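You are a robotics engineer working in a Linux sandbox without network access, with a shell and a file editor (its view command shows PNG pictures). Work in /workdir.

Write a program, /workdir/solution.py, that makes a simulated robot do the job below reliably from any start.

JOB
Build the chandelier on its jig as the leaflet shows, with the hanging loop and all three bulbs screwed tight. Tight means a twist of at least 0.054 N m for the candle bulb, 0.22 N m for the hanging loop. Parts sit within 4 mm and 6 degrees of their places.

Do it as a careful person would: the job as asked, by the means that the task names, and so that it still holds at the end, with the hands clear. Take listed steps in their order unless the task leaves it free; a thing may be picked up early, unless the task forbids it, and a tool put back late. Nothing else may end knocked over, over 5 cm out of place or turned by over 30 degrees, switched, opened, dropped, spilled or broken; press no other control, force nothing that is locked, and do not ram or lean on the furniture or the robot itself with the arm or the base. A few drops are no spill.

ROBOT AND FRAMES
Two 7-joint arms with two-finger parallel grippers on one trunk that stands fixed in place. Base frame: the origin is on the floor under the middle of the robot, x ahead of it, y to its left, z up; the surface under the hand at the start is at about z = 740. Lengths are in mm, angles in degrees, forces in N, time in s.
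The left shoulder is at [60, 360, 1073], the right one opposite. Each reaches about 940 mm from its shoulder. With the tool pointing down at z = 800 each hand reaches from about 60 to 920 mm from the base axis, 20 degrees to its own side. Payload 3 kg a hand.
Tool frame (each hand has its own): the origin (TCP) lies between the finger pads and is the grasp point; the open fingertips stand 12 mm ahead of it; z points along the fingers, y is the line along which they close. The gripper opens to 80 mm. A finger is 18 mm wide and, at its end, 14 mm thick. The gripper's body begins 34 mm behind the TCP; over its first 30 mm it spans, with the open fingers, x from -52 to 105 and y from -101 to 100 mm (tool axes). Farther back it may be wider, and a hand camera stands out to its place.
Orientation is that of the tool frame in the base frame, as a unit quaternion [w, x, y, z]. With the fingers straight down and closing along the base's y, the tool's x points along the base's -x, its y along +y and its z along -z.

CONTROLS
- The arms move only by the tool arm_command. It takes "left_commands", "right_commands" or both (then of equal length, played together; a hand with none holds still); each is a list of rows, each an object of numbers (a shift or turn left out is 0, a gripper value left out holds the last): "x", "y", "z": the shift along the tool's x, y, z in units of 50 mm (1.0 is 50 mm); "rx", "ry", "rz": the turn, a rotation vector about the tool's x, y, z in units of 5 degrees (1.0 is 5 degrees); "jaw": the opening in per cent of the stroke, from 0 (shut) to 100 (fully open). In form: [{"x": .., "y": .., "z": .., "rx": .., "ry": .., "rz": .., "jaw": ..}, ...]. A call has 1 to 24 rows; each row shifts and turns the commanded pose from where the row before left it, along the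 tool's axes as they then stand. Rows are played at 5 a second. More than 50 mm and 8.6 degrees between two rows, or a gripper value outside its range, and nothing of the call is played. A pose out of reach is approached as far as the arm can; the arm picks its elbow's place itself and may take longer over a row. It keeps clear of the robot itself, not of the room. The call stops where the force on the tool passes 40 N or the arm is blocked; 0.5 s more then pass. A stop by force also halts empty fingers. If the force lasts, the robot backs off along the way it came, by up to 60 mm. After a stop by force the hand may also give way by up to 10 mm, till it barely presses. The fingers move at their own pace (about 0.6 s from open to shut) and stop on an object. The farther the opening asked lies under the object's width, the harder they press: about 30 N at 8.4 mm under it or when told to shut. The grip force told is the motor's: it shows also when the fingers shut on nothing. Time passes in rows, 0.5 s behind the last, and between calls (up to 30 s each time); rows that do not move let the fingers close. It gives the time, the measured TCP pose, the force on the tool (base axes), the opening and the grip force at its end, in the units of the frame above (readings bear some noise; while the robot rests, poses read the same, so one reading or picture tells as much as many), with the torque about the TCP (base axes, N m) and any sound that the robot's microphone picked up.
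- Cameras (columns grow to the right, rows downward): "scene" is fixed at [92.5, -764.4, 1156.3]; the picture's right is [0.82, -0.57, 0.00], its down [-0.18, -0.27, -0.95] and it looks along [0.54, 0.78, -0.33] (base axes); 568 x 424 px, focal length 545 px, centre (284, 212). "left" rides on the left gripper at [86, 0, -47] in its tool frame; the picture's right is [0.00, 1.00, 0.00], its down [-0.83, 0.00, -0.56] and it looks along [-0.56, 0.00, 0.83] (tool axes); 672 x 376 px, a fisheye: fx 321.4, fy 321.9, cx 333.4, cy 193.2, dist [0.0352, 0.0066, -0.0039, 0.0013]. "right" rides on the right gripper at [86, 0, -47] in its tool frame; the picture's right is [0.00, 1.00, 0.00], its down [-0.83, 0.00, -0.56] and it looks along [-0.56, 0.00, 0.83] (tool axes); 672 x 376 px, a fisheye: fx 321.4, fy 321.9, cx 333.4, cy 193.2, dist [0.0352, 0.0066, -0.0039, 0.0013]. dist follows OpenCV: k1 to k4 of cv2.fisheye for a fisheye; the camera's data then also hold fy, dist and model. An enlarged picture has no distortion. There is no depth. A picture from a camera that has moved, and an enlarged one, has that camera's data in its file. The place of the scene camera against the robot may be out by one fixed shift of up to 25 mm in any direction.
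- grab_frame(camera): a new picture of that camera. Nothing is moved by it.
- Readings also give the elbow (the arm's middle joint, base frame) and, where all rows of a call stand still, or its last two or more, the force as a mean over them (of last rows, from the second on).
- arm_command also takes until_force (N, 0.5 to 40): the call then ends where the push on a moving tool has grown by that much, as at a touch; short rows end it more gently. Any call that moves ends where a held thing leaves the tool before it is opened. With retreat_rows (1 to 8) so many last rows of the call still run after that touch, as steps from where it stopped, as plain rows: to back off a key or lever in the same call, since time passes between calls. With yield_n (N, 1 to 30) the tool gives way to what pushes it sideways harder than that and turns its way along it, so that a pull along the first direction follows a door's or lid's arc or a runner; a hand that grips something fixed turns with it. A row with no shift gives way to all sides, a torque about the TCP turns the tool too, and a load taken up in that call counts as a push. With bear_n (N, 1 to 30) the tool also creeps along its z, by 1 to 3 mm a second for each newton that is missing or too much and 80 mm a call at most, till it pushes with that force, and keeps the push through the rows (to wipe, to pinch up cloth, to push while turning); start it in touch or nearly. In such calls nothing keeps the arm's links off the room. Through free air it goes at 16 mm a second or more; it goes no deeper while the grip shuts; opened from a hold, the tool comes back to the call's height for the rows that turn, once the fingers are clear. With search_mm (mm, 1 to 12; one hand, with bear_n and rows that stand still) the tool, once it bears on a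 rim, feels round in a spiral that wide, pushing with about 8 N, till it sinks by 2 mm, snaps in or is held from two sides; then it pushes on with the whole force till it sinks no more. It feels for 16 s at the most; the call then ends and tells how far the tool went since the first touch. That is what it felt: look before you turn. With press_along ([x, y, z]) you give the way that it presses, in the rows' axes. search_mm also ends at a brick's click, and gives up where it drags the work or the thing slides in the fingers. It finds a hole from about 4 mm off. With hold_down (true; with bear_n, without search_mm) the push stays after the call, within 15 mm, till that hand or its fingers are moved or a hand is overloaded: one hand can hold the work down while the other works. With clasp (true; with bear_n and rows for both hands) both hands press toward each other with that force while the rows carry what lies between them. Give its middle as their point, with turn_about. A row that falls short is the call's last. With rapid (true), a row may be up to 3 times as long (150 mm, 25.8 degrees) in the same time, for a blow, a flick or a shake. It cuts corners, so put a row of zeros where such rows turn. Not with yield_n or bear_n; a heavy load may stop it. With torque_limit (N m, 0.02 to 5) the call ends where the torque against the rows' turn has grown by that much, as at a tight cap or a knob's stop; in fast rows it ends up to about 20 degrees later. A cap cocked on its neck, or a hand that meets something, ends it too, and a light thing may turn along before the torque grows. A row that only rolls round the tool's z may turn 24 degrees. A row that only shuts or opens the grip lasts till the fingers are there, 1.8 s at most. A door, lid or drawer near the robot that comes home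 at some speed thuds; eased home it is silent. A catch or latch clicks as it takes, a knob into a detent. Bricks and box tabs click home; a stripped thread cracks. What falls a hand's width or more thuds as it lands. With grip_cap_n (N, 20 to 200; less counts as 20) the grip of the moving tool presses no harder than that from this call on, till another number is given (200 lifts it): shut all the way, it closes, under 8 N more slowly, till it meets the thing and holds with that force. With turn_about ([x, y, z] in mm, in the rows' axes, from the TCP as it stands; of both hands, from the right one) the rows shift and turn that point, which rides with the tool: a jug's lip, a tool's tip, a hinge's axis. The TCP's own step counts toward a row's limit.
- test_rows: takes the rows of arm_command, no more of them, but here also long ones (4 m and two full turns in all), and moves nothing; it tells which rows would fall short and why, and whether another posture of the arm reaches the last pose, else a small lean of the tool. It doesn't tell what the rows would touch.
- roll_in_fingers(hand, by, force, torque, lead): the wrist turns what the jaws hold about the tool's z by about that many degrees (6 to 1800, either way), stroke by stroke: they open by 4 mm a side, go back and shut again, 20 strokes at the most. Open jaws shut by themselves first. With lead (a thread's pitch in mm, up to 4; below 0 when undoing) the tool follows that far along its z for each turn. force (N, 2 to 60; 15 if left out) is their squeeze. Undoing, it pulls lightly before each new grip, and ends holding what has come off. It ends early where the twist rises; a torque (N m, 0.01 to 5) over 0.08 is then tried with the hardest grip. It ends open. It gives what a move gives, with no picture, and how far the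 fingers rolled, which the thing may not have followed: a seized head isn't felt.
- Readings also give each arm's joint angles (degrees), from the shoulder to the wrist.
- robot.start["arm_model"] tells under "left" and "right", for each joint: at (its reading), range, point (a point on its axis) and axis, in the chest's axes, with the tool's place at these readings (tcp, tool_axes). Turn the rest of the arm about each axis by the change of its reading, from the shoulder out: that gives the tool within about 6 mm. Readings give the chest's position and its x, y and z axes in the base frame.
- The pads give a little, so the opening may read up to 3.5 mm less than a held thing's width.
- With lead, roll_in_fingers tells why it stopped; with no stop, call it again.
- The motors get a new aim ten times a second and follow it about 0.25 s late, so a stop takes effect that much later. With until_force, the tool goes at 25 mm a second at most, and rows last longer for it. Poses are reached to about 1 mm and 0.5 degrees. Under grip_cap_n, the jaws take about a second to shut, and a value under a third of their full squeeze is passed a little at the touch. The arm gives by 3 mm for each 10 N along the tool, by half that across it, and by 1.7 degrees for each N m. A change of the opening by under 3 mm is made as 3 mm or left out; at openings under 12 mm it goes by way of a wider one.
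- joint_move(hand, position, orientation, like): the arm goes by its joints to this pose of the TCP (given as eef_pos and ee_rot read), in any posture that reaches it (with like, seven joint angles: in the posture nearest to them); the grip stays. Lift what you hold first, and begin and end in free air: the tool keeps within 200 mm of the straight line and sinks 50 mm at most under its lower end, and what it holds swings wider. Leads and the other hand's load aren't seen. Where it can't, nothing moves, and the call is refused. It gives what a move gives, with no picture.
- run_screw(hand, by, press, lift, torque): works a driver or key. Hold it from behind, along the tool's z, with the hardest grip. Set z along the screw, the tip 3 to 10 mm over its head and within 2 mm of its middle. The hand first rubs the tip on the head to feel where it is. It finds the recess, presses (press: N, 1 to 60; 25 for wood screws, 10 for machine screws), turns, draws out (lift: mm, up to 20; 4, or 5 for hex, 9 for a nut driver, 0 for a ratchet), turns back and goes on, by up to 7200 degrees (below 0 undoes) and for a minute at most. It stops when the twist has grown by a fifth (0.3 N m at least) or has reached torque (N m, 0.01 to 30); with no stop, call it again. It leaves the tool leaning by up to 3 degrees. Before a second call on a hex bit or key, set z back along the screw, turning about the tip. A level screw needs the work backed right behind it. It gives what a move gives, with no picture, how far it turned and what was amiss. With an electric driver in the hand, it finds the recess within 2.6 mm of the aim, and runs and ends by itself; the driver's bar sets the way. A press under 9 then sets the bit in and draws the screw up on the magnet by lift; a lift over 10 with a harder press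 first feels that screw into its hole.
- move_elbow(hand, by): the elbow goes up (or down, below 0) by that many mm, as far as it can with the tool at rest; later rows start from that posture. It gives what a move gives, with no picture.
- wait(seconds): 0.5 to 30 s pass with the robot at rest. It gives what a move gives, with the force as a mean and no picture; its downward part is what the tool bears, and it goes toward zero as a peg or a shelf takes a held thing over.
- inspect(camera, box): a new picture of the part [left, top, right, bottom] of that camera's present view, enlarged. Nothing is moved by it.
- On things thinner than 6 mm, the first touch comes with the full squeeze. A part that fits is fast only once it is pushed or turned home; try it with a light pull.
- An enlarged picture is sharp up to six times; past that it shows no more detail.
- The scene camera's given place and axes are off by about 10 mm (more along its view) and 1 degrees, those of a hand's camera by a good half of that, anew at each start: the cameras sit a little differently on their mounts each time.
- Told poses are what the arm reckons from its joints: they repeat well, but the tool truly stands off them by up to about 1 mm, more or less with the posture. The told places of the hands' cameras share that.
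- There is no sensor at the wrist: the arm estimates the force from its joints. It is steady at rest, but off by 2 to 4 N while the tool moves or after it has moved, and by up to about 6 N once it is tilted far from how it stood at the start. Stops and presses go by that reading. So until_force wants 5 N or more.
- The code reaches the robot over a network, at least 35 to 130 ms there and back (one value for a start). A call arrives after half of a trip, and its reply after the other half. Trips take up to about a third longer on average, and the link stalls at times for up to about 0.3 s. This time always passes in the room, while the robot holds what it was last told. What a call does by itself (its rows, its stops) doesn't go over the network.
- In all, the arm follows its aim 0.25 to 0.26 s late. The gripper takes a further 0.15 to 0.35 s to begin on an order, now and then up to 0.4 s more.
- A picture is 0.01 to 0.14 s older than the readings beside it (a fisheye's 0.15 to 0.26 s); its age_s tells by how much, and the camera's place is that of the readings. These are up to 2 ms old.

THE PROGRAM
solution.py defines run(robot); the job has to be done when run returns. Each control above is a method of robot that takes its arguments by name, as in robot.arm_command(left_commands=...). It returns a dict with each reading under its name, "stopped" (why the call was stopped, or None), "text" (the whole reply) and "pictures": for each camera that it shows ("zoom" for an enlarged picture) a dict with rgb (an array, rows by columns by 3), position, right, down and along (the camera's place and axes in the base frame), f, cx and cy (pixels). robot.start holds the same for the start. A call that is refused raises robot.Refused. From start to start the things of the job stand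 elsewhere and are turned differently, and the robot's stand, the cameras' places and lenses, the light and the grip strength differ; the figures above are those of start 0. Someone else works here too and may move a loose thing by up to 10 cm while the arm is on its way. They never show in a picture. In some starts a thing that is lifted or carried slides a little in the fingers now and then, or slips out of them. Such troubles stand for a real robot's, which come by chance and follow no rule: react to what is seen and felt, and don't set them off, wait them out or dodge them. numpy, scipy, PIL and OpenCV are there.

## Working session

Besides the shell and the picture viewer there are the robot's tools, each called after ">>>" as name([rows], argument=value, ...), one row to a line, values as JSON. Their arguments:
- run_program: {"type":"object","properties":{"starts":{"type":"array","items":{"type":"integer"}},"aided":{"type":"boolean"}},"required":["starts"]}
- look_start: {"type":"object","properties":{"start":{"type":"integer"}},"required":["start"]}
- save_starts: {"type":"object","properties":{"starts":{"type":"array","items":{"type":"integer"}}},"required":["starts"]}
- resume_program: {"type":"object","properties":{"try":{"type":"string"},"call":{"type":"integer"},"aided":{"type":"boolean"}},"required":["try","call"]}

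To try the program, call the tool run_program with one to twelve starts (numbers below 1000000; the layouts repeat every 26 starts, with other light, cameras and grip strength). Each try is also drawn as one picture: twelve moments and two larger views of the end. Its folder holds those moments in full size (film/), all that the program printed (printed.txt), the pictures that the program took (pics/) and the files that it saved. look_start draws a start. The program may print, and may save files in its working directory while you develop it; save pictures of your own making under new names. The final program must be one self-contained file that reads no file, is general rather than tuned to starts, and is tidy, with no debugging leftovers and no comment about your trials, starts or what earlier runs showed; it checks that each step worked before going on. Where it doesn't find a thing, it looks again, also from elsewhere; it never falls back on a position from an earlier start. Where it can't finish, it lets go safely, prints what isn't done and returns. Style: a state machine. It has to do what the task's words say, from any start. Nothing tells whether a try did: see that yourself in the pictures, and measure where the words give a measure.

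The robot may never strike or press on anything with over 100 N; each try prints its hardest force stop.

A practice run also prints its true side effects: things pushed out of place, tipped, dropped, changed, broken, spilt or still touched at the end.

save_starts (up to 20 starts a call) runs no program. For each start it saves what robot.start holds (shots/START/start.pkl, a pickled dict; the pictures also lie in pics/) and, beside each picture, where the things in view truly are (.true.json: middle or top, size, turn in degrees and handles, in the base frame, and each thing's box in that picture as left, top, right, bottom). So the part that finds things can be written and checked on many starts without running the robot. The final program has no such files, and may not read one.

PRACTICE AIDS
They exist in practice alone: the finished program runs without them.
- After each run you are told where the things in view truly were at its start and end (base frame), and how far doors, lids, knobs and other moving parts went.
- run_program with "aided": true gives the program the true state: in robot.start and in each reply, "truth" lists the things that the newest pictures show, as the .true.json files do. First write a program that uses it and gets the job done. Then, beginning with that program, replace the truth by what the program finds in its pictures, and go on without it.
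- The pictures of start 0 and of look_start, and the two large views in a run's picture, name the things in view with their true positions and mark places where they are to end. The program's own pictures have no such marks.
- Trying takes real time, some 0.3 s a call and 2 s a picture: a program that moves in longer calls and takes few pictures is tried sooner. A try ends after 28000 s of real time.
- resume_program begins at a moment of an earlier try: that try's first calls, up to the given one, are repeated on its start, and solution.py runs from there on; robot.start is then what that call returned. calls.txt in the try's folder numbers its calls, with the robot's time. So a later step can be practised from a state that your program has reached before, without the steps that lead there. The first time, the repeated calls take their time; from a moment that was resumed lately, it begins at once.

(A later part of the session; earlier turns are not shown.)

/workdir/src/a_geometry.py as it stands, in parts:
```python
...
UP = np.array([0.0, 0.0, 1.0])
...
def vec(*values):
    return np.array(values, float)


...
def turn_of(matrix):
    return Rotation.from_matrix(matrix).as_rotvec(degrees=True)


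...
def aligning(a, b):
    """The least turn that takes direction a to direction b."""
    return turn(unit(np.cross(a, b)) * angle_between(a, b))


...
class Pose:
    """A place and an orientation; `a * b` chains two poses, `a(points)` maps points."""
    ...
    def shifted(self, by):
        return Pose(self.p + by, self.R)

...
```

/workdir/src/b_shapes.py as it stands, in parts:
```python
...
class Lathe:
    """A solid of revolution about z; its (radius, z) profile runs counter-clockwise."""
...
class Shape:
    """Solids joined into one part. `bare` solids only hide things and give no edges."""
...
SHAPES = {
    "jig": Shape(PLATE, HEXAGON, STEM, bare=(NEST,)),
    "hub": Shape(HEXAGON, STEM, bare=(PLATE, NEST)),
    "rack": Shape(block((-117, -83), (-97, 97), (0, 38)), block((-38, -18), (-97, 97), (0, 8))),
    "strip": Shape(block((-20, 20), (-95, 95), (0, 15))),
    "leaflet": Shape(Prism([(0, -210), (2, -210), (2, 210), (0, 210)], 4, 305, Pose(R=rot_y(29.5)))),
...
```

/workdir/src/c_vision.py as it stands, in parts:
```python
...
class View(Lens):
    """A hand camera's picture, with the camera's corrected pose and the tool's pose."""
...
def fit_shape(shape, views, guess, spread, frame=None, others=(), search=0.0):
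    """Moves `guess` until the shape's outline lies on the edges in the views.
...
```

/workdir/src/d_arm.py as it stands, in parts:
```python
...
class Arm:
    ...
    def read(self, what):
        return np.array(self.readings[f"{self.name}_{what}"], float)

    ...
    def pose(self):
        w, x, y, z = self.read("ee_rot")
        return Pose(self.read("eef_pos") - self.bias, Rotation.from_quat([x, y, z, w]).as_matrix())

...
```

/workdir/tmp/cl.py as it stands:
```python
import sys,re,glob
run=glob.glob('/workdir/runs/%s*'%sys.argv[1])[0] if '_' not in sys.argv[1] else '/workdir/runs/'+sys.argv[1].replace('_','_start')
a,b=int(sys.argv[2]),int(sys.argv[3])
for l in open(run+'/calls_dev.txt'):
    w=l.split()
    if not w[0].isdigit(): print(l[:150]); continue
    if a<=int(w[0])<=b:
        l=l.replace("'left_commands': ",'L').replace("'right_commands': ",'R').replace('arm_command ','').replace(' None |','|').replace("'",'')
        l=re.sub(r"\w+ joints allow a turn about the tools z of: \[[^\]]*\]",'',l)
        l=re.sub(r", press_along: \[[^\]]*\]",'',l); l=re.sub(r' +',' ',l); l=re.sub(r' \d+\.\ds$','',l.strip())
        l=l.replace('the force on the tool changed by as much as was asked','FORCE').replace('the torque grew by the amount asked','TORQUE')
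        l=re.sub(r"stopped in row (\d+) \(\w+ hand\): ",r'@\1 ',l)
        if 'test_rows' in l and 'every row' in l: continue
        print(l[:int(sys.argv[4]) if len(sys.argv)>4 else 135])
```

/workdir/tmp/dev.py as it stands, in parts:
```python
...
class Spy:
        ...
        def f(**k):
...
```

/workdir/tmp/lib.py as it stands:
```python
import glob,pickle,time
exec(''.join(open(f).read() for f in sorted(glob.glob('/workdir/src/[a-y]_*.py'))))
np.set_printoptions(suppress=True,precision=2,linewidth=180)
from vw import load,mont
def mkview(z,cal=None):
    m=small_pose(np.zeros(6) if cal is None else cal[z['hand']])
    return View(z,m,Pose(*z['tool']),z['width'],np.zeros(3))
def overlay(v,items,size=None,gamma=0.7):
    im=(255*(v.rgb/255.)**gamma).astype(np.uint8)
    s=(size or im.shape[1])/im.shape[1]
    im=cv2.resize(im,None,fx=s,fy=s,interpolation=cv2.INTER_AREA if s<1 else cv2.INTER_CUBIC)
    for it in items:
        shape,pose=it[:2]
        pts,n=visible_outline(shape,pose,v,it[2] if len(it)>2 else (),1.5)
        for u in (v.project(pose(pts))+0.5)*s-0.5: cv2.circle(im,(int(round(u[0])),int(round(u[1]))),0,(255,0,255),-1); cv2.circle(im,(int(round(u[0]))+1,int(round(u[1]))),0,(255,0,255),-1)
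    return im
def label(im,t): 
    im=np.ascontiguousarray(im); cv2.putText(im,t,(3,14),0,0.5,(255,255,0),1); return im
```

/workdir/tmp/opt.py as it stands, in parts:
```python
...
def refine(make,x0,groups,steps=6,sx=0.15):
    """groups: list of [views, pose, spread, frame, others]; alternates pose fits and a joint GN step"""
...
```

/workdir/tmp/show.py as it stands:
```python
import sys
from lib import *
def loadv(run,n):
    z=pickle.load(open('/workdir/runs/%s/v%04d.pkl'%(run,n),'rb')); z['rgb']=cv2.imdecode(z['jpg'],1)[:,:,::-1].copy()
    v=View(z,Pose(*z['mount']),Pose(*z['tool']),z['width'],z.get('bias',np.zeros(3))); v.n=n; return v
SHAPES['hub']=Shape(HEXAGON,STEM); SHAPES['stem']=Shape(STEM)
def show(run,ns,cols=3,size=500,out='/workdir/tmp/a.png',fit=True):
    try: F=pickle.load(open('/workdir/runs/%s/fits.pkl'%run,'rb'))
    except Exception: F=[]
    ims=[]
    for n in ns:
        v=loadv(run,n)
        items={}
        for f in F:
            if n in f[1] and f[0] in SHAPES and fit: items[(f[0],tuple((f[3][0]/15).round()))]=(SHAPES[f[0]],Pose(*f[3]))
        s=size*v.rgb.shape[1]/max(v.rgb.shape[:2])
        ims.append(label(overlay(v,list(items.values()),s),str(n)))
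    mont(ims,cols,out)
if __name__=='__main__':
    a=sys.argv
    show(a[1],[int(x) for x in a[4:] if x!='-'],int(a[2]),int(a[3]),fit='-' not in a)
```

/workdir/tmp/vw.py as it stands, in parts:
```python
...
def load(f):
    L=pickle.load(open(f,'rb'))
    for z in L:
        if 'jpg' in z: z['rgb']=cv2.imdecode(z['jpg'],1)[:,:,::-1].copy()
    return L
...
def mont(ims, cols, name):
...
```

View /workdir/tmp/a.png

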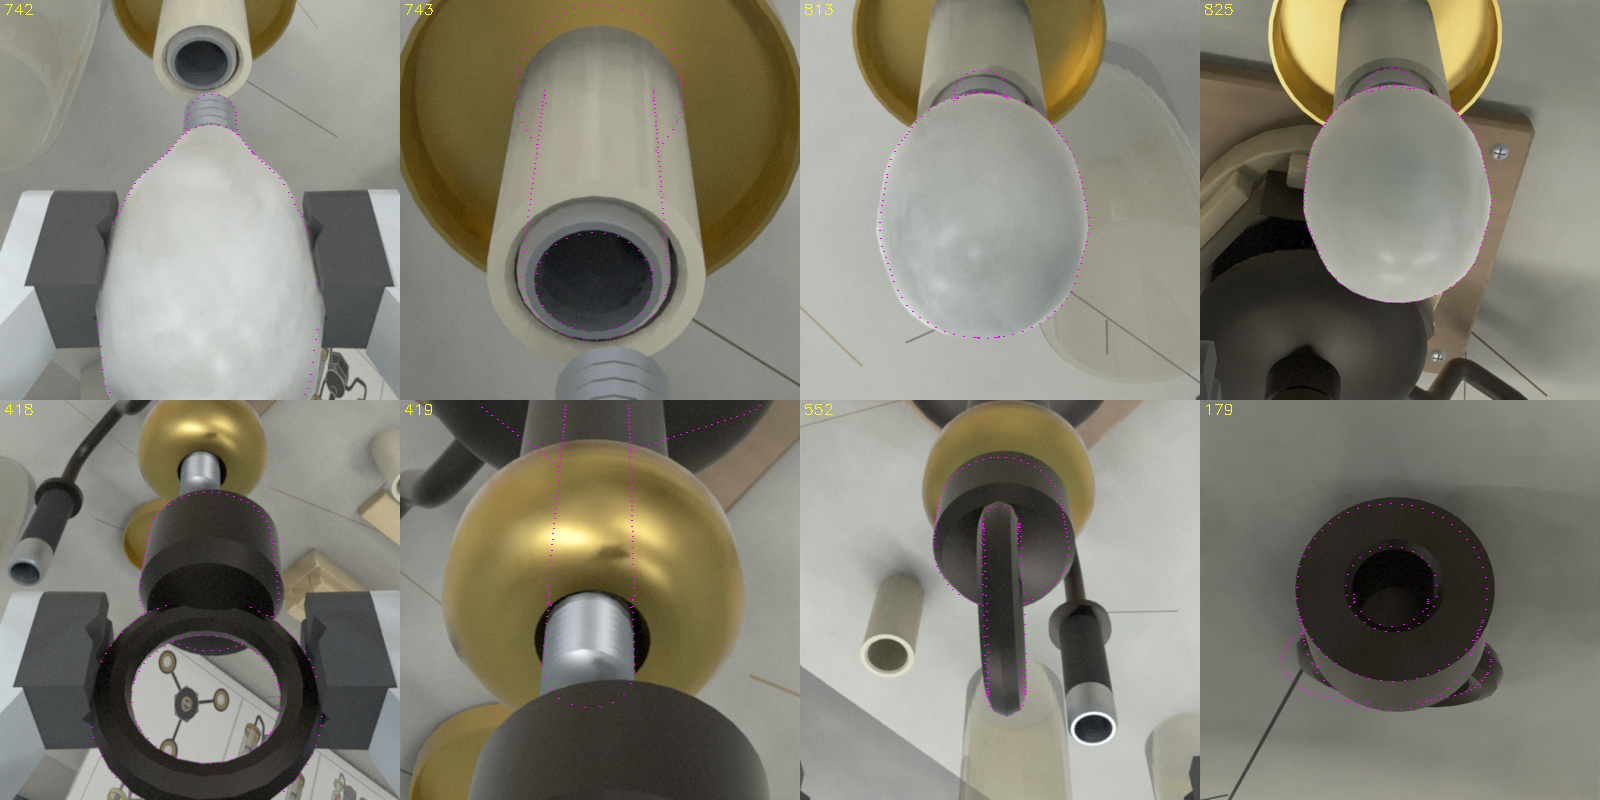

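```bash
cd /workdir/runs; ls; grep -l -i bulb */printed.txt */dev.txt 2>/dev/null | head -20; cat ../start0/pics/000_scene.json | head -c 600; ls ../shots/0 ../shots/0/pics; python3 - <<'E'
import json
t=json.load(open('/workdir/shots/0/pics/000_scene.true.json'))
print(type(t), t.keys() if isinstance(t,dict) else len(t))
for k,v in (t.items() if isinstance(t,dict) else []):
    print(k, str(v)[:700])
E
```

```text
002_start1
004_start0
005_start0
006_start0
007_start0
007_start13
007_start21
008_start0
008_start10
009_start0
010_start0
011_start0
012_start0
013_start0
014_start0
015_start0
016_start0
017_start0
018_start0
019_start0
020_start0
021_start0
021_start1
021_start10
021_start13
021_start15
021_start16
021_start20
021_start21
021_start22
021_start3
021_start5
021_start7
022_start10
022_start11
022_start12
022_start2
022_start4
022_start6
022_start8
022_start9
023_start0
004_start0/printed.txt
005_start0/printed.txt
023_start0/printed.txt
019_start0/dev.txt
020_start0/dev.txt
023_start0/dev.txt
{"position": [92.5, -764.4, 1156.3], "right": [0.8228, -0.5683, 0.0], "down": [-0.185, -0.2678, -0.9456], "along": [0.5374, 0.778, -0.3254], "f": 544.6, "cx": 284.0, "cy": 212.0, "age_s": 0.021}../shots/0:
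pics
start.pkl

../shots/0/pics:
000_left.json
000_left.png
000_left.true.json
000_right.json
000_right.png
000_right.true.json
000_scene.json
000_scene.png
000_scene.true.json
<class 'dict'> dict_keys(['time_s', 'things'])
time_s 0.0
things [{'name': 'chandelier arm', 'centre': [617.0, 260.0, 803.0], 'size': [120.0, 26.0, 110.0], 'yaw': -180.0, 'tilt': 0, 'foot_top_z': [748.0, 858.0], 'box': [204, 169, 253, 214]}, {'name': 'brass cup', 'centre': [712.0, 140.0, 747.0], 'size': [60.0, 60.0, 14.0], 'yaw': 62.0, 'tilt': 0, 'foot_top_z': [740.0, 754.0], 'box': [281, 213, 309, 228]}, {'name': 'candle sleeve', 'centre': [559.0, 208.0, 765.0], 'size': [25.0, 25.0, 51.0], 'yaw': 173.0, 'tilt': 0, 'foot_top_z': [740.0, 791.0], 'box': [211, 204, 224, 231]}, {'name': 'glass shade', 'centre': [758.0, 26.0, 795.0], 'size': [54.0, 54.0, 110.0], 'yaw': 4.0, 'tilt': 0, 'foot_top_z': [740.0, 850.0], 'box': [332, 181, 360, 240]}, {'name': 'chande
```

```bash
cd /workdir/runs; grep -i bulb 020_start0/dev.txt | cut -c1-220 | tail -20; python3 ../tmp/cl.py 020 0 2000 150 | tail -42
```

```text
   fit bulb [1] at [567.1 261.1 852. ] d [-1.6 -0.7  0.4] r [ 0.   0.5 -0. ] score 0.77
1 inspect {camera: left, box: [268, 127, 400, 283]}
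2 63.8 {L4} p [567.5 261.2 893.7] F [-1.1 -1.1 0.5] M [0.08, -0.03, 0.16] w 47.6 0.0|
3 107.7 roll_in_fingers {hand: left, by: 720, force: 15, torque: 0.07, lead: 2.5} p [568.7 259.4 888.4] F [0. 0.9 1. ] M [-0.09, 0.16, 0.02] w 48.3 0.
4 inspect {camera: left, box: [214, 196, 442, 376]}
5 144.7 roll_in_fingers {hand: left, by: 720, force: 15, torque: 0.07, lead: 2.5} p [567.6 259.6 887.1] F [-1.1 1. -0.6] M [-0.01, -0.16, 0.07] w 48.7
6 inspect {camera: left, box: [222, 190, 457, 376]}
7 157.8 roll_in_fingers {hand: left, by: 720, force: 15, torque: 0.07, lead: 2.5} p [567.6 260. 887. ] F [-1.4 0.5 -1.4] M [0.08, -0.19, -0.09] w 48.7
8 inspect {camera: left, box: [221, 191, 456, 376]}
9 159.8 {L1} p [567.5 260. 886.9] F [-0.7 0.3 -0.6] M [0.09, -0.14, -0.11] w 31.5 29.9|
10 160.6 {L1} p [567.4 260.3 886.7] F [ 0.1 1.5 -0.1] M [0.14, -0.03, -0.02] w 31.5 30.1|
11 161.4 {L1} p [567.4 260.4 886.6] F [ 0.1 1. -1.1] M [0.13, -0.05, -0.08] w 31.5 30.4|
12 162.3 {L1} p [567.6 260.7 886.8] F [-1.5 3.8 -1.7] M [0.17, -0.23, 0.15] w 31.5 30.1|
13 inspect {camera: left, box: [219, 194, 454, 376]}
14 163.3 {L1} p [567.9 260.8 887. ] F [-0.3 3. -0.8] M [0.18, -0.32, 0.32] w 31.5 29.7|
15 164.2 {L1} p [567.8 260.8 886.5] F [0. 4.9 0.3] M [-0.25, -0.17, 0.37] w 31.4 30.1|
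16 165.1 {L1} p [567.7 260.1 886.5] F [0.5 2.5 0.6] M [-0.28, -0.13, 0.3] w 31.1 30.5|
17 inspect {camera: left, box: [218, 193, 454, 376]}
18 166.1 {L1} p [567.8 260.3 886.4] F [ 0.4 2.3 -1. ] M [0.03, -0.16, 0.29] w 30.9 29.5|
19 166.9 {L1} p [567.8 260.3 886.4] F [0.6 1.7 0. ] M [0.06, -0.11, 0.28] w 30.7 30.3|
20 167.8 {L1} p [567.9 260.8 886.3] F [-0.5 3.4 -1.2] M [-0.07, -0.18, 0.4] w 30.7 30.1|
21 inspect {camera: left, box: [218, 195, 452, 376]}
22 168.8 {L1} p [567.8 261.4 886.4] F [ 0.5 2.9 -0.6] M [0.11, -0.14, 0.47] w 30.7 30.2|
23 169.6 {L1} p [567.9 261.3 886.4] F [-0.6 2.3 0.3] M [0.07, -0.22, 0.54] w 30.8 29.9|
24 170.4 {L1} p [568. 260.6 886.6] F [-0.1 4.6 0.1] M [-0.14, -0.32, 0.4] w 31.1 30.2|
25 inspect {camera: left, box: [216, 194, 452, 376]}
26 171.4 {L1} p [568. 260.6 886.6] F [1.3 2.1 1.4] M [-0.03, -0.12, 0.53] w 31.2 30.1|
27 172.3 {L1} p [567.9 260.6 886.7] F [ 1.9 3.2 -1.2] M [-0.17, 0.0, 0.4] w 31.2 29.9|
28 173.5 {L1} p [567.3 259.5 886.6] F [-1.6 2.2 -0.1] M [-0.22, -0.07, -0.08] w 50.3 0.0|
```

View /workdir/start0/pics/000_right.png

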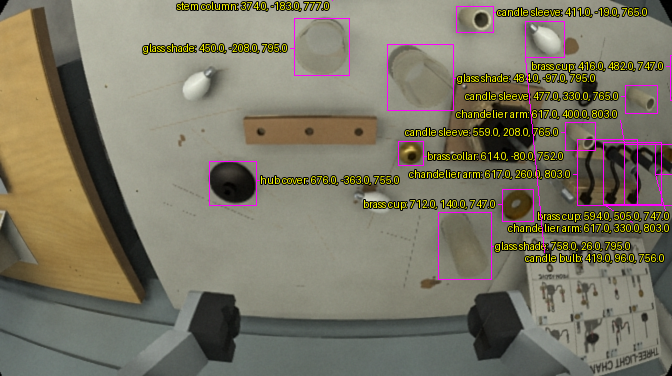

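```bash
cd /workdir/runs; python3 ../tmp/cl.py 023 0 2000 400 | awk '$1>=426 && $1<=550' | grep torque_limit | sed -e 's/.*{L\([0-9]*\).*|/\1 /' -e 's/stopped.*//' | awk '{s+=$1; printf "%s ", $1} END {print "sum", s}'; python3 ../tmp/cl.py 023 0 2000 400 | grep -E 'until_force|search' | sed -e 's/; the commanded[^|]*//' -e 's/; the commanded.*//' -e 's/M \[[^]]*\]//' | cut -c1-175 | head -60
```

```text
24 24 24 24 12 24 12 24 12 24 13 24 12 24 18 24 13 24 12 24 13 24 24 4 24 24 sum 505
167 281.4 {R7, until_force: 8} p [477.9 206. 754.1] F [-1.6 1.3 0.4]  w 43.0 0.1|
176 292.8 {R10, until_force: 5} p [390.9 234. 754.4] F [-0.5 0.6 0.3]  w 25.3 30.2 @9 FORCE| @9 FORCE
214 349.6 {L8, until_force: 8} p [482.3 -97.7 835. ] F [-1.7 0.2 1.9]  w 72.0 0.1|
223 361.4 {L10, until_force: 5} p [ 404.5 -108.3 835.3] F [-1.2 2.1 -0.1]  w 53.1 29.8 @9 FORCE| @9 FORCE
235 378.5 {L7, until_force: 8} p [569.9 401.2 848. ] F [-2.2 1.7 2.1]  w 35.1 0.0|
249 398.7 {L11, until_force: 5} p [683.7 48.4 863.6] F [-1.7 1.6 2.2]  w 17.4 29.8 @11 FORCE| @11 FORCE
260 412.0 {L7, until_force: 8} p [567.5 259. 848.5] F [ 0.5 2.5 -0.2]  w 35.4 0.0|
273 428.6 {L12, until_force: 5} p [497.4 157.5 865.4] F [-2. 0.9 -0.3]  w 17.4 30.1 @12 FORCE| @12 FORCE
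284 441.0 {L7, until_force: 8} p [568.2 329.1 848.4] F [-0.4 0.9 2.1]  w 35.4 0.1|
297 457.2 {L12, until_force: 5} p [498. -57.6 883. ] F [-2.1 0.2 2.7]  w 17.4 30.2 @4 FORCE| @4 FORCE
298 461.5 {L2, bear_n: 5, search_mm: 3} p [496.5 -59.2 861.4] F [-2.2 1.4 0.8]  w 17.4 30.1 @2 it sank and bears again, or is held from two sides| the left tool went since the
313 483.9 {R4, until_force: 8} p [ 676.7 -364.3 772.1] F [-1.6 1.8 0.5]  w 43.3 0.0|
328 514.9 {R24, until_force: 5} p [559. 50.8 928.2] F [ 1.5 -0.5 -2.6]  w 23.7 29.7|
329 520.3 {R24, until_force: 5} p [559.4 51. 867.7] F [ 1.1 -0.5 -1.8]  w 23.7 29.9|
330 521.5 {R3, until_force: 5} p [558.9 50.8 859.8] F [ 1.1 -0.8 -2.2]  w 23.7 30.0|
341 536.4 {R6, until_force: 8} p [ 374.7 -182.9 810.8] F [ 0.2 -0.9 -0.5]  w 41.6 0.0|
354 555.1 {R24, until_force: 5} p [560.3 49.3 969. ] F [-0.2 0.5 -0.5]  w 21.1 29.9|
355 559.7 {R20, until_force: 5} p [560. 49.1 921. ] F [ 2.4 2.4 -0.1]  w 21.1 30.3|
366 573.8 {R7, until_force: 8} p [613.7 -82.9 752.9] F [ 1. 0.5 -0.8]  w 54.2 0.2|
379 589.7 {R17, until_force: 5} p [560. 49.5 929.9] F [0.3 0. 0.2]  w 35.0 30.2 @17 FORCE| @17 FORCE
390 604.1 {R8, until_force: 8} p [391.4 232.1 753. ] F [-0.7 1.8 1.1]  w 43.0 0.0|
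406 626.1 {L8, until_force: 8} p [405.1 144. 903. ] F [-1.7 2.2 -0.8]  w 52.4 0.0|
424 652.0 {L5, until_force: 5} p [556.1 48.5 983.6] F [-0.9 1.5 1.2]  w 32.6 29.7 @3 FORCE| @3 FORCE
425 669.2 {L2, bear_n: 5, search_mm: 3} p [558.8 47.6 980.4] F [-1.8 6.9 6.2]  w 32.6 30.4| the left tool went since the first touch: [2.9, -0.8, -3.1]
560 955.8 {L5, until_force: 8} p [591.7 505.1 754.3] F [-2.8 2.3 2.9]  w 77.6 0.0|
573 975.1 {L20, until_force: 5} p [683.1 47.1 838.9] F [0.2 1.3 2.9]  w 59.5 29.7|
585 992.6 {L4, until_force: 8} p [414.8 481.9 755.2] F [-2. 1.2 1.2]  w 78.5 0.2|
598 1008.1 {L20, until_force: 5} p [495.6 161.7 887.8] F [-0.3 0.8 4. ]  w 59.1 30.0 @3 FORCE| @3 FORCE
599 1016.1 {L2, bear_n: 5, search_mm: 3} p [498. 158.8 838.9] F [-1.3 -0.9 3.9]  w 59.1 29.8 @2 it sank and bears again, or is held from two sides| the left tool went since th
611 1032.5 {L5, until_force: 8} p [709.6 140.1 755. ] F [-0.2 0.7 3.7]  w 78.1 0.0|
624 1052.1 {L22, until_force: 5} p [496. -58.5 839.6] F [-0.8 2. 2.6]  w 58.9 29.0|
635 1069.1 {L7, until_force: 8} p [475.4 329.1 780.8] F [-2.6 3. 2.2]  w 43.0 0.1|
648 1087.6 {L24, until_force: 5} p [684.1 49.9 860.5] F [-1.6 1.5 5.5]  w 24.5 30.6|
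659 1102.5 {L7, until_force: 8} p [409.1 -19. 780.6] F [-2.7 0.1 1.8]  w 42.6 0.1|
672 1120.1 {L24, until_force: 5} p [498. 159.6 862.2] F [-0.4 0.8 2.5]  w 24.5 29.8 @23 FORCE| @23 FORCE
673 1121.3 {L4, until_force: 5} p [497.9 159.6 862.3] F [-1.2 1.2 2.2]  w 24.5 30.0 @2 FORCE| @2 FORCE
674 1122.6 {L4, until_force: 5} p [497.9 159.8 862. ] F [-1.6 0. 5.6]  w 24.5 29.8 @3 FORCE| @3 FORCE
685 1137.4 {L7, until_force: 8} p [556.8 207.4 780.9] F [-1.4 -1.8 3.2]  w 42.6 0.0|
698 1156.3 {L24, until_force: 5} p [496.7 -56.4 861.2] F [-0.6 -0.3 4.3]  w 24.4 29.9|
699 1157.7 {L1, until_force: 5} p [496.7 -56.9 860.8] F [-1.4 1.9 3.7]  w 24.4 30.6 @1 FORCE| @1 FORCE
714 1181.8 {R8, until_force: 8} p [ 685.2 -157.5 758.5] F [ 0.2 -0.7 0.5]  w 29.0 0.1|
730 1204.9 {L9, until_force: 8} p [406.2 151.1 873. ] F [0.2 2.6 0.2]  w 50.4 0.0|
748 1230.0 {L5, until_force: 5} p [686.7 49.8 907.2] F [-0.7 0.6 6.7]  w 30.7 30.1|
826 1380.5 {R12, until_force: 8} p [686.2 47.4 903.2] F [-0.3 0.3 -1.2]  w 48.4 0.1|
847 1411.6 {L12, until_force: 8} p [682. 46. 902.3] F [-0.6 0.1 4.8]  w 47.7 0.1|
868 1443.6 {R12, until_force: 8} p [686.1 46. 904.1] F [-1.8 0.2 1.6]  w 48.2 0.2|
891 1476.3 {L12, until_force: 8} p [682.5 46.1 903.3] F [-0.3 1.4 4.1]  w 47.7 0.1|
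```

```bash
cd /workdir/runs; awk '/## fetch call 226/,/## fetch call 702/' 023_start0/dev.txt | grep -E 'fit|## insert' | sed -e 's/   fit //' | cut -c1-110 | awk '{k=$1" "$2; if (k==p && $1!="##") {print "      \"  ", $NF; next}; p=k; print}' | head -120
```

```text
arm [232] at [571.  400.6 747.5] d [ 2.6  0.6 -0.6] r [0.  0.  0.2] score 0.55
arm [238] at [571.  400.2 783.9] d [-0.6 -0.2  1.1] r [0.3 0.2 0.1] score 0.55
      "   0.56
## insert call 238 t 381.2 arm 
arm [243] at [682.1  47.7 804.9] d [-2.2  0.8 -0.1] r [ 0.   0.2 -0.3] score 0.59
      "   0.31
hub [244] at [559.2  48.6 739.9] d [-0.4 -1.2 -0.1] r [ 0.  -0.1  0.3] score 0.73
arm [252] at [683.   49.1 762.4] d [-0.2  0.1 -0.7] r [-0.5  1.3  0. ] score 0.54
arm [257] at [569.4 258.7 748. ] d [ 0.1 -1.9 -0.1] r [-0.   0.   1.1] score 0.57
arm [263] at [566.9 258.2 782.6] d [-1.2 -0.1  0.5] r [-0.3 -0.3 -0.2] score 0.63
      "   0.49
## insert call 263 t 414.5 arm 
arm [267] at [495.1 156.3 804.6] d [-1.2  0.   0. ] r [0.3 0.3 0.1] score 0.65
      "   0.65
hub [268] at [559.6  50.1 739.8] d [ 0.5  1.5 -0.1] r [ 0.   0.3 -0. ] score 0.74
arm [276] at [497.5 157.1 762.2] d [ 0.2 -0.1 -0.9] r [-1.5 -0.4 -0.1] score 0.54
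arm [281] at [569.6 328.5 747.9] d [ 0.4 -1.  -0.4] r [-0.   0.   0.2] score 0.58
arm [287] at [569.4 328.2 783.3] d [-0.7  0.1  0.6] r [-0.3 -0.3 -0. ] score 0.64
      "   0.64
## insert call 287 t 443.5 arm 
arm [291] at [497.2 -57.4 803.9] d [-0.5  0.4 -0.2] r [-0.  0.  0.] score 0.56
      "   0.56
hub [292] at [559.6  49.9 739.6] d [-0.  -0.2 -0.1] r [-0. -0.  0.] score 0.75
arm [301] at [497.8 -58.2 762.5] d [-0.3 -0.4 -0.2] r [ 0.6 -1.   0.1] score 0.49
cover [310] at [ 676.7 -363.8  741.1] d [1.5 1.2 1.1] r [-0.  0. -0.] score 0.82
cover [316] at [ 676.1 -363.5  775.1] d [ 0.1 -0.4  0.4] r [-0.3  0.2  0.3] score 0.77
      "   0.77
## insert call 316 t 487.0 cover 
cover [322] at [513.   87.  974.7] d [ 0.3 -1.1 -0.1] r [-0.1  0.1 -0.1] score 0.80
      "   0.80
hub [323] at [559.5  50.  739.7] d [-0.1  0.2  0.1] r [ 0.1 -0.2 -0. ] score 0.66
cover [333] at [559.6  50.2 812.3] d [0.1 0.3 1.1] r [0.1 0.1 0. ] score 0.72
column [338] at [ 374.4 -183.4  740.8] d [1.5 0.7 0.8] r [ 0.  0. -0.] score 0.80
column [344] at [ 374.3 -183.6  775.8] d [0.  0.2 0.1] r [0.5 0.2 0.1] score 0.76
      "   0.76
## insert call 344 t 539.5 column 
column [348] at [560.1  49.6 975. ] d [ 0.2 -0.6  0.2] r [ 0.   0.1 -0. ] score 0.76
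      "   0.76
hub [349] at [559.7  49.5 739.7] d [ 0.2 -0.5  0. ] r [-0.  0.  0.] score 0.75
column [358] at [560.5  48.6 841.7] d [ 0.7 -0.7  0.4] r [-0.1 -0.1 -0. ] score 0.65
collar [363] at [613.9 -81.7 740.7] d [0.7 0.7 0.8] r [-0. -0. -0.] score 0.74
collar [369] at [612.9 -83.  776.4] d [-0.2 -0.5  0.7] r [ 0.4  0.  -0. ] score 0.72
      "   0.58
## insert call 369 t 576.2 collar 
collar [373] at [560.   47.2 975.5] d [-0.  -0.4 -0.3] r [ 0.2  0.  -0. ] score 0.71
      "   0.71
hub [374] at [558.8  50.1 739.9] d [-0.9  0.6  0.1] r [0.  0.2 0. ] score 0.55
collar [382] at [559.7  49.9 918. ] d [0.2 0.1 1.6] r [ 0.2 -0.1 -0. ] score 0.76
loop [387] at [385.4 229.4 756.6] d [0.2 0.7 0.1] r [ 4.7  1.2 -3.1] score 0.38
loop [393] at [384.7 229.  792.7] d [-0.5  0.   0.3] r [ 0.1 -0.6 -2.1] score 0.36
      "   0.37
loop [398] at [407.9 116.7 886.7] d [-0.3 -1.1 -0.1] r [ 0.3 -0.  -0.1] score 0.33
      "   0.36
loop [403] at [407.6 116.1 886.2] d [-0.3 -0.7 -0.5] r [0.3 0.3 0.8] score 0.47
loop [410] at [406.4 116.5 886.4] d [-1.6  0.3  0.4] r [ 0.3  0.1 -0.2] score 0.45
      "   0.44
## insert call 410 t 630.2 loop 
loop [418] at [557.5  49.7 975.1] d [-2.   0.6  0.3] r [-0.   1.1 -1. ] score 0.40
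      "   0.48
hub [419] at [558.1  48.5 739.9] d [-0.7 -1.6 -0. ] r [-0. -0. -0.] score 0.48
loop [552] at [557.7  49.7 938.9] d [-1.1  1.6 -1.4] r [1.  1.  0.3] score 0.44
cup [557] at [593.2 504.5 740.7] d [-0.3  0.5  0.5] r [-0.  0. -0.] score 0.60
cup [563] at [591.5 505.5 775. ] d [-1.6  1.1 -0.1] r [ 0.2  0.  -0. ] score 0.54
      "   0.54
## insert call 563 t 958.8 cup 
cup [567] at [648.4  41.7 893.7] d [-0.5 -0.8  0. ] r [-0.1  0.5  0. ] score 0.53
      "   0.53
arm [568] at [682.7  47.4 762.1] d [-0.3 -1.7 -0.3] r [ 0.1  0.1 -0. ] score 0.36
cup [576] at [683.8  47.2 817.4] d [-0.1 -0.7  0.3] r [ 0.6 -0.2 -0. ] score 0.58
cup [582] at [417.2 481.  740.1] d [ 1.7 -0.2  0.1] r [ 0.  0. -0.] score 0.61
cup [588] at [417.2 481.  775.7] d [-0.2 -0.2  0.7] r [ 0.1  0.1 -0. ] score 0.50
      "   0.50
## insert call 588 t 995.6 cup 
cup [592] at [529.2 145.5 897.5] d [-0.6 -0.5 -0.5] r [-0.   0.3  0. ] score 0.49
      "   0.49
arm [593] at [499.6 157.6 762.2] d [2.1 0.5 0.1] r [ 0.4 -0.2  0. ] score 0.29
cup [602] at [499.8 157.2 820.1] d [ 2.5 -1.3  3. ] r [ 0.1 -1.4  0. ] score 0.52
cup [603] at [499.8 157.  816.6] d [ 2.5 -1.5 -0.5] r [ 0.4  0.3 -0. ] score 0.63
      "   0.48
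      "   0.32
      "   0.26
      "   0.20
      "   0.19
      "   0.19
      "   0.13
      "   0.17
      "   0.13
      "   0.12
cup [608] at [711.5 139.5 740.1] d [-1.4  0.1  0.3] r [-0.  0. -0.] score 0.59
cup [614] at [710.1 140.4 775.5] d [-1.6  1.2  0.5] r [-0.1  0.4 -0. ] score 0.54
      "   0.47
## insert call 614 t 1035.7 cup 
cup [618] at [463.4 -71.5 894.5] d [-0.6 -0.6 -0.1] r [-0.1 -0.   0. ] score 0.50
      "   0.50
arm [619] at [496.7 -56.3 762.4] d [-1.   1.9 -0.1] r [-0.  0.  0.] score 0.34
cup [627] at [496.5 -57.7 816. ] d [-0.5  1.  -1.5] r [ 0.6 -0.6  0. ] score 0.49
sleeve [632] at [476.7 328.6 740.5] d [ 0.5 -1.5  0.4] r [-0.  0. -0.] score 0.77
sleeve [638] at [476.6 327.7 775.3] d [ 0.1 -0.8 -0.5] r [-0.2  0.4  0. ] score 0.72
      "   0.72
## insert call 638 t 1071.7 sleeve 
sleeve [642] at [683.7  47.1 895.5] d [ 0.1 -0.4  0.1] r [ 0.1 -0.1 -0. ] score 0.67
      "   0.67
arm [643] at [683.5  47.6 762.2] d [0.8 0.2 0.1] r [ 0.2 -0.2 -0. ] score 0.40
sleeve [651] at [684.6  48.5 820. ] d [-0.   0.6  0.8] r [ 0.1  0.1 -0. ] score 0.72
sleeve [656] at [410.3 -19.9 740.3] d [0.9 0.5 0.4] r [-0.  0. -0.] score 0.80
sleeve [662] at [409.2 -20.1 775.5] d [-1.4 -0.9 -0.2] r [-0.2  0.4 -0.1] score 0.75
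      "   0.75
## insert call 662 t 1105.0 sleeve 
sleeve [666] at [496.4 159.  892.3] d [-0.6 -0.5  0.2] r [-0.1 -0.1  0. ] score 0.80
      "   0.80
arm [667] at [498.5 155.9 762.2] d [ 1.  -1.2  0.1] r [-0.  -0.1  0. ] score 0.33
sleeve [677] at [497.2 157.3 820.1] d [-0.  -1.2  0.9] r [-0.1  0.9 -0. ] score 0.61
sleeve [682] at [559.  207.4 740. ] d [ 1.4 -0.3 -0. ] r [ 0. -0.  0.] score 0.79
sleeve [688] at [559.  206.7 775. ] d [ 0.3 -0.5  0.2] r [-0.2 -0.   0. ] score 0.70
      "   0.70
## insert call 688 t 1140.4 sleeve 
sleeve [692] at [494.7 -59.8 893.5] d [-0.6 -0.7 -0.2] r [0.1 0.  0. ] score 0.70
      "   0.70
arm [693] at [499.1 -57.7 762.6] d [1.3 0.5 0. ] r [-0.  0. -0.] score 0.42
sleeve [702] at [498.3 -58.3 820.5] d [-0.1  0.   1. ] r [0.1 0.2 0. ] score 0.78
```

```bash
cd /workdir/tmp; python3 show.py 023_start0 4 400 568 593 619 643 667 693 374 349
```

```text
(no output)
```

View /workdir/tmp/a.png

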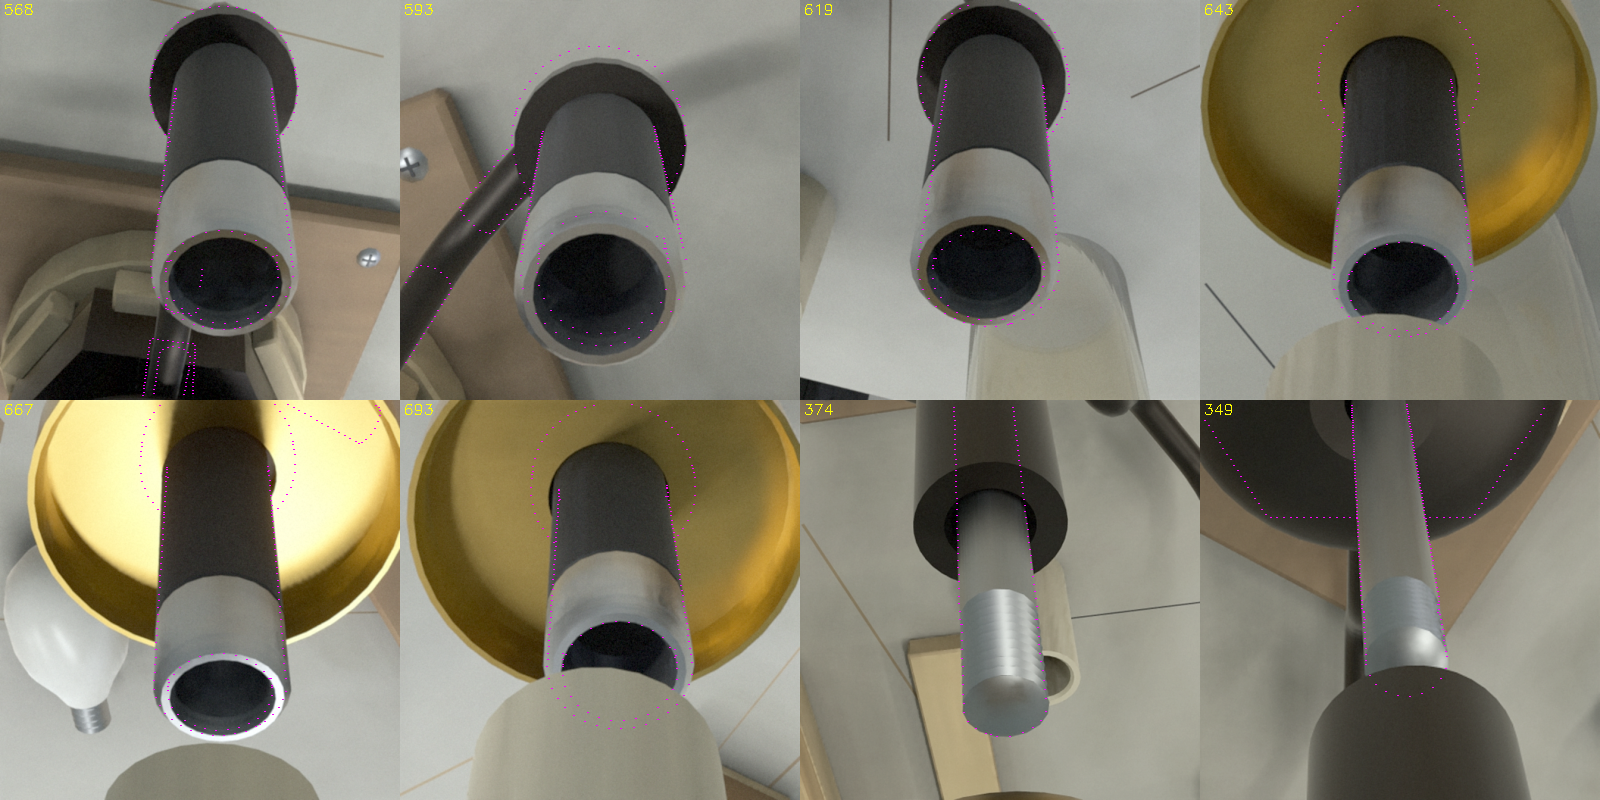

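```bash
cd /workdir/tmp; cat lib.py; cat opt.py | head -60
```

```text
import glob,pickle,time
exec(''.join(open(f).read() for f in sorted(glob.glob('/workdir/src/[a-y]_*.py'))))
np.set_printoptions(suppress=True,precision=2,linewidth=180)
from vw import load,mont
def mkview(z,cal=None):
    m=small_pose(np.zeros(6) if cal is None else cal[z['hand']])
    return View(z,m,Pose(*z['tool']),z['width'],np.zeros(3))
def overlay(v,items,size=None,gamma=0.7):
    im=(255*(v.rgb/255.)**gamma).astype(np.uint8)
    s=(size or im.shape[1])/im.shape[1]
    im=cv2.resize(im,None,fx=s,fy=s,interpolation=cv2.INTER_AREA if s<1 else cv2.INTER_CUBIC)
    for it in items:
        shape,pose=it[:2]
        pts,n=visible_outline(shape,pose,v,it[2] if len(it)>2 else (),1.5)
        for u in (v.project(pose(pts))+0.5)*s-0.5: cv2.circle(im,(int(round(u[0])),int(round(u[1]))),0,(255,0,255),-1); cv2.circle(im,(int(round(u[0]))+1,int(round(u[1]))),0,(255,0,255),-1)
    return im
def label(im,t): 
    im=np.ascontiguousarray(im); cv2.putText(im,t,(3,14),0,0.5,(255,255,0),1); return im
from lib import *
def refine(make,x0,groups,steps=6,sx=0.15):
    """groups: list of [views, pose, spread, frame, others]; alternates pose fits and a joint GN step"""
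    x=np.array(x0,float)
    for it in range(steps):
        s=make(x); rows=[];gaps=[];ws=[]; n=len(x); G=len(groups); sc=[]
        for gi,g in enumerate(groups):
            f=fit_shape(s,g[0],g[1],g[2],None,g[3] if len(g)>3 else ()); g[1]=f.pose; sc.append(f.score)
            for v in g[0]:
                pts,nr=visible_outline(s,f.pose,v,g[3] if len(g)>3 else (),0.7); uv=v.project(f.pose(pts))
                gap,w=nearest_edges(v,uv,nr,9 if it<steps//2 else 4)
                J=np.zeros((len(uv),n+6*G))
                from scipy.spatial import cKDTree
                for k in range(n):
                    xx=x.copy(); xx[k]+=sx
                    p2,_=make(xx).outline(f.pose.inverse()(v.pose.p),0.1); d,i=cKDTree(p2).query(pts)
                    J[:,k]=((v.project(f.pose(p2[i]))-uv)*nr).sum(1)/sx*(d<0.6)
                for k in range(6):
                    e=np.zeros(6); e[k]=0.01; fr=Pose(f.pose.p); P=fr*small_pose(e)*fr.inverse()*f.pose
                    J[:,n+6*gi+k]=((v.project(P(pts))-uv)*nr).sum(1)/0.01
                rows.append(J); gaps.append(gap); ws.append(w)
        J,gp,w=map(np.concatenate,(rows,gaps,ws))
        pri=np.r_[np.full(n,1.0),np.concatenate([np.maximum(g[2],1e-3) for g in groups])]**-2.; st=np.zeros(J.shape[1])
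        for _ in range(5):
            ww=0.1*w/(1+((gp-J@st)/(3 if it<steps//2 else 1.5))**2)**2; st=np.linalg.solve(J.T@(J*ww[:,None])+np.diag(pri),J.T@(gp*ww))
        x+=st[:n]
        for gi,g in enumerate(groups):
            fr=Pose(g[1].p); g[1]=fr*small_pose(st[n+6*gi:n+6*gi+6])*fr.inverse()*g[1]
    print('x',x,'scores',np.array(sc),[g[1].p for g in groups])
    return x
```

```bash
cd /workdir/tmp; cat > u1.py <<'E'
from show import *
from opt import refine
run='023_start0'
F=pickle.load(open('/workdir/runs/%s/fits.pkl'%run,'rb'))
def make(x):
    ro,zb,zt,rc,ri,rf=x
    return Shape(Lathe([(0,42),(4,42),(rf,50),(rf,55),(ro,55),(ro,zb),(ro,zt-1),(rc,zt),(ri,zt),(ri,98),(0,98)],(3,5,7,8)))
x0=[8.5,94,110,7.8,6.4,13]
s=make(x0); G=[]
for n in (568,593,619,643,667,693,743):
    v=loadv(run,n); g=Pose(*[f for f in F if f[1]==[n]][0][2])
    oth=[(SHAPES['cup'],g*Pose(UP*55))] if n>620 else []
    if n==743: oth.append((SHAPES['sleeve'],g*Pose(UP*57)))
    fr=Pose(g(UP*100))
    best=max((fit_shape(s,[v],g.shifted(vec(dx,dy,0)),[2,2,.5,1,1,0],fr,oth) for dx in(-2,-1,0,1,2) for dy in (-2,-1,0,1,2)),key=lambda f:f.score)
    print(n,best.pose(UP*110)-g(UP*110),turn_of(best.pose.R@g.R.T),best.score, v.f/np.linalg.norm(v.pose.p-g(UP*110)))
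    G.append([[v],best.pose,[2,2,.3,1,1,0],oth])
x=refine(make,x0,G,6)
mont([label(overlay(g[0][0],[(make(x),g[1],g[3])],400*g[0][0].rgb.shape[1]/max(g[0][0].rgb.shape[:2])),'') for g in G],4,'/workdir/tmp/a.png')
for g in G: print(g[1](UP*110),turn_of(aligning(UP,g[1].axis)))
E
python3 u1.py
```

```text
568 [ 1.58 -1.94 -0.13] [ 0.43  0.5  -0.  ] 0.39945577783849173 14.031403658007005
593 [ 2.   -0.68  0.01] [ 1.11  0.06 -0.  ] 0.32476346202233497 16.564671958314097
619 [-1.24  1.89 -0.31] [ 0.74 -0.62  0.  ] 0.3975075469247257 13.92870542172118
643 [-1.99  1.15  0.07] [ 0.44 -0.57 -0.  ] 0.46375018975454624 13.81375339095308
667 [2.36 0.82 0.33] [ 0.8   0.33 -0.  ] 0.46358021488654433 13.160287857947182
693 [-0.16  2.8   0.16] [0.05 0.63 0.  ] 0.43898613281864163 14.305436213664775
743 [0.73 0.89 0.28] [ 0.59 -0.5  -0.  ] 0.4027475031170096 14.599536821977823
x [  8.81  92.52 107.65   8.     6.88  12.88] scores [0.39 0.5  0.53 0.48 0.48 0.44 0.67] [array([683.88,  48.09, 761.46]), array([501.51, 157.82, 762.11]), array([499.58, -54.88, 763.49]), array([685.72,  47.34, 761.83]), array([497.4 , 156.14, 762.01]), array([498.33, -58.35, 762.09]), array([684.25,  49.38, 763.24])]
[684.87  47.85 871.46] [0.13 0.52 0.  ]
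[500.1  158.94 872.1 ] [-0.58 -0.73  0.  ]
[494.24 -57.22 873.33] [ 1.22 -2.78  0.  ]
[685.    48.4  871.83] [-0.56 -0.37  0.  ]
[498.26 158.65 871.98] [-1.31  0.45  0.  ]
[497.21 -58.17 872.08] [-0.09 -0.58  0.  ]
[687.1   49.67 873.21] [-0.15  1.49  0.  ]
```

View /workdir/tmp/a.png

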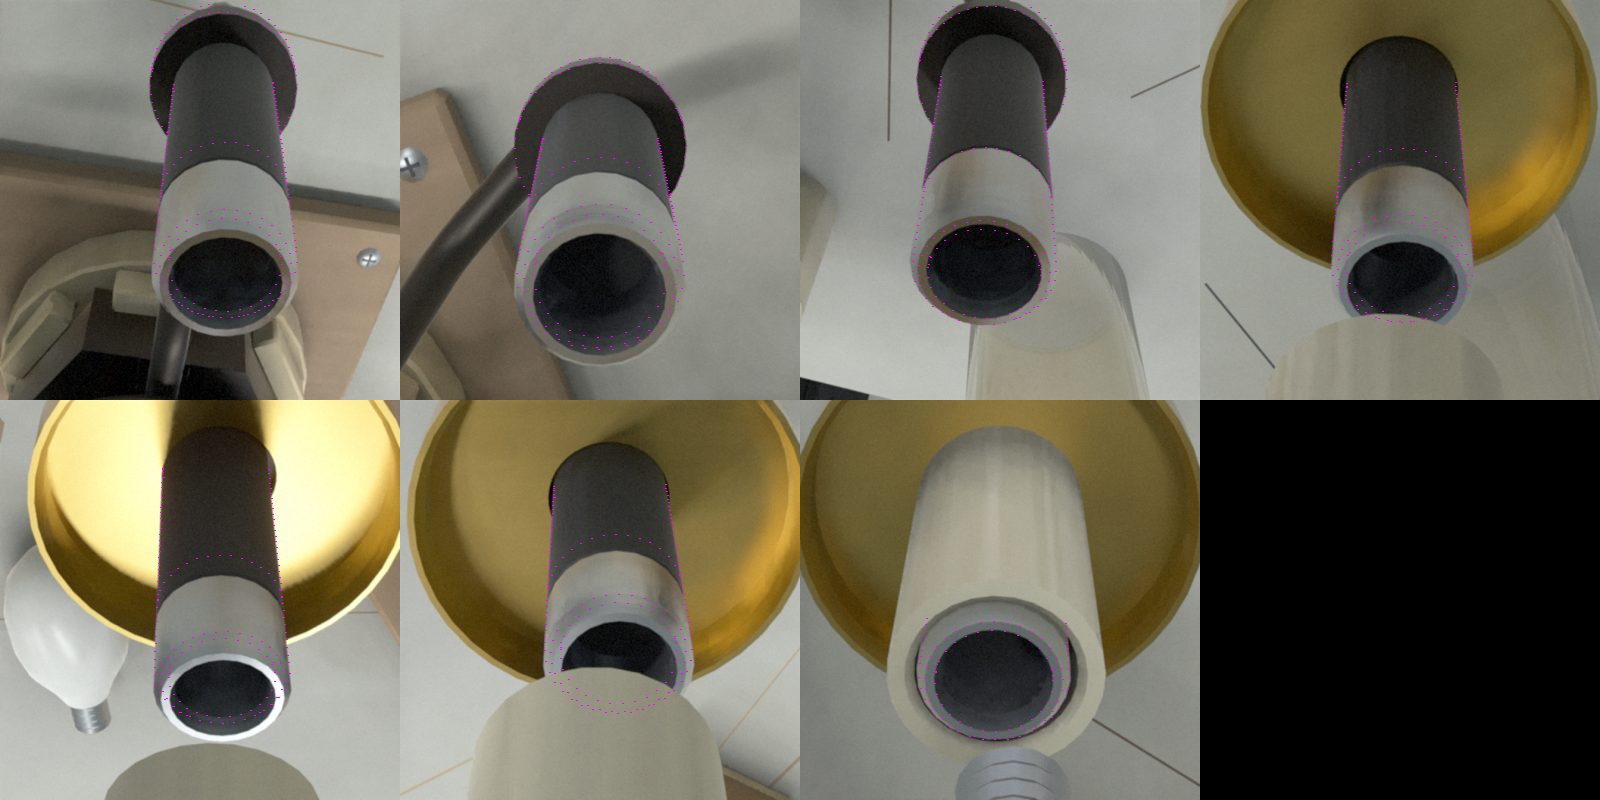

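```bash
cd /workdir/tmp; cat >> show.py <<'E'
E
python3 - <<'E'
s=open('/workdir/tmp/show.py').read()
s=s.replace("def loadv(run,n):","def shrunk(data,scale):\n    if scale>=1: return data\n    rgb=cv2.resize(data['rgb'],None,fx=scale,fy=scale,interpolation=cv2.INTER_AREA)\n    return dict(data,rgb=rgb,f=data['f']*scale,cx=(data['cx']+.5)*scale-.5,cy=(data['cy']+.5)*scale-.5)\ndef loadv(run,n,point=None,res=5):")
s=s.replace("    v=View(z,","    if point is not None: z=shrunk(z,res*np.linalg.norm(z['position']-point)/z['f'])\n    v=View(z,")
open('/workdir/tmp/show.py','w').write(s)
s=open('/workdir/tmp/u1.py').read()
s=s.replace("v=loadv(run,n); g=Pose(*[f for f in F if f[1]==[n]][0][2])","g=Pose(*[f for f in F if f[1]==[n]][0][2]); v=loadv(run,n,g(UP*100))")
s=s.replace("x0=[8.5,94,110,7.8,6.4,13]","x0=[8.6,96,110,7.8,6.4,13]").replace("(3,5,7,8)","(5,8)").replace("(ro,zt-1)","(ro,zt-1.5)")
open('/workdir/tmp/u1.py','w').write(s)
E
python3 u1.py
```

```text
568 [ 0.54 -2.09  0.08] [ 0.24  0.56 -0.  ] 0.6200985655686978 5.659015843467296
593 [ 2.7  -0.86  0.05] [ 0.55 -1.21  0.  ] 0.5663444171724448 5.66967910852514
619 [-0.08  2.75  0.1 ] [0.06 0.12 0.  ] 0.5859927650627872 5.638097628152452
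643 [0.25 0.1  0.24] [ 0.55  0.09 -0.  ] 0.6462852304928193 5.4956507564305435
667 [ 1.52 -0.68  0.27] [ 0.71  0.34 -0.  ] 0.6451179385973144 5.455131556895698
693 [1.05 0.87 0.13] [ 0.14  0.24 -0.  ] 0.5484984974367981 5.495645582076835
743 [0.61 1.29 0.02] [-0.05 -0.12 -0.  ] 0.5342406869597652 5.4857346480811975
x [  8.88  95.26 109.54   7.19   6.76  12.79] scores [0.85 0.81 0.83 0.79 0.87 0.7  0.82] [array([683.99,  48.09, 762.73]), array([501.2 , 157.92, 762.89]), array([496.99, -55.66, 763.22]), array([684.84,  47.86, 761.93]), array([497.81, 157.04, 762.52]), array([498.04, -57.83, 762.8 ]), array([685.07,  49.87, 762.29])]
[684.38  47.73 872.73] [0.19 0.2  0.  ]
[501.   158.61 872.89] [-0.36 -0.11  0.  ]
[495.83 -56.74 873.21] [ 0.56 -0.6   0.  ]
[686.11  47.8  871.92] [0.03 0.66 0.  ]
[497.68 157.53 872.52] [-0.25 -0.07  0.  ]
[497.71 -58.97 872.79] [ 0.59 -0.17  0.  ]
[686.63  49.22 872.28] [0.34 0.81 0.  ]
```

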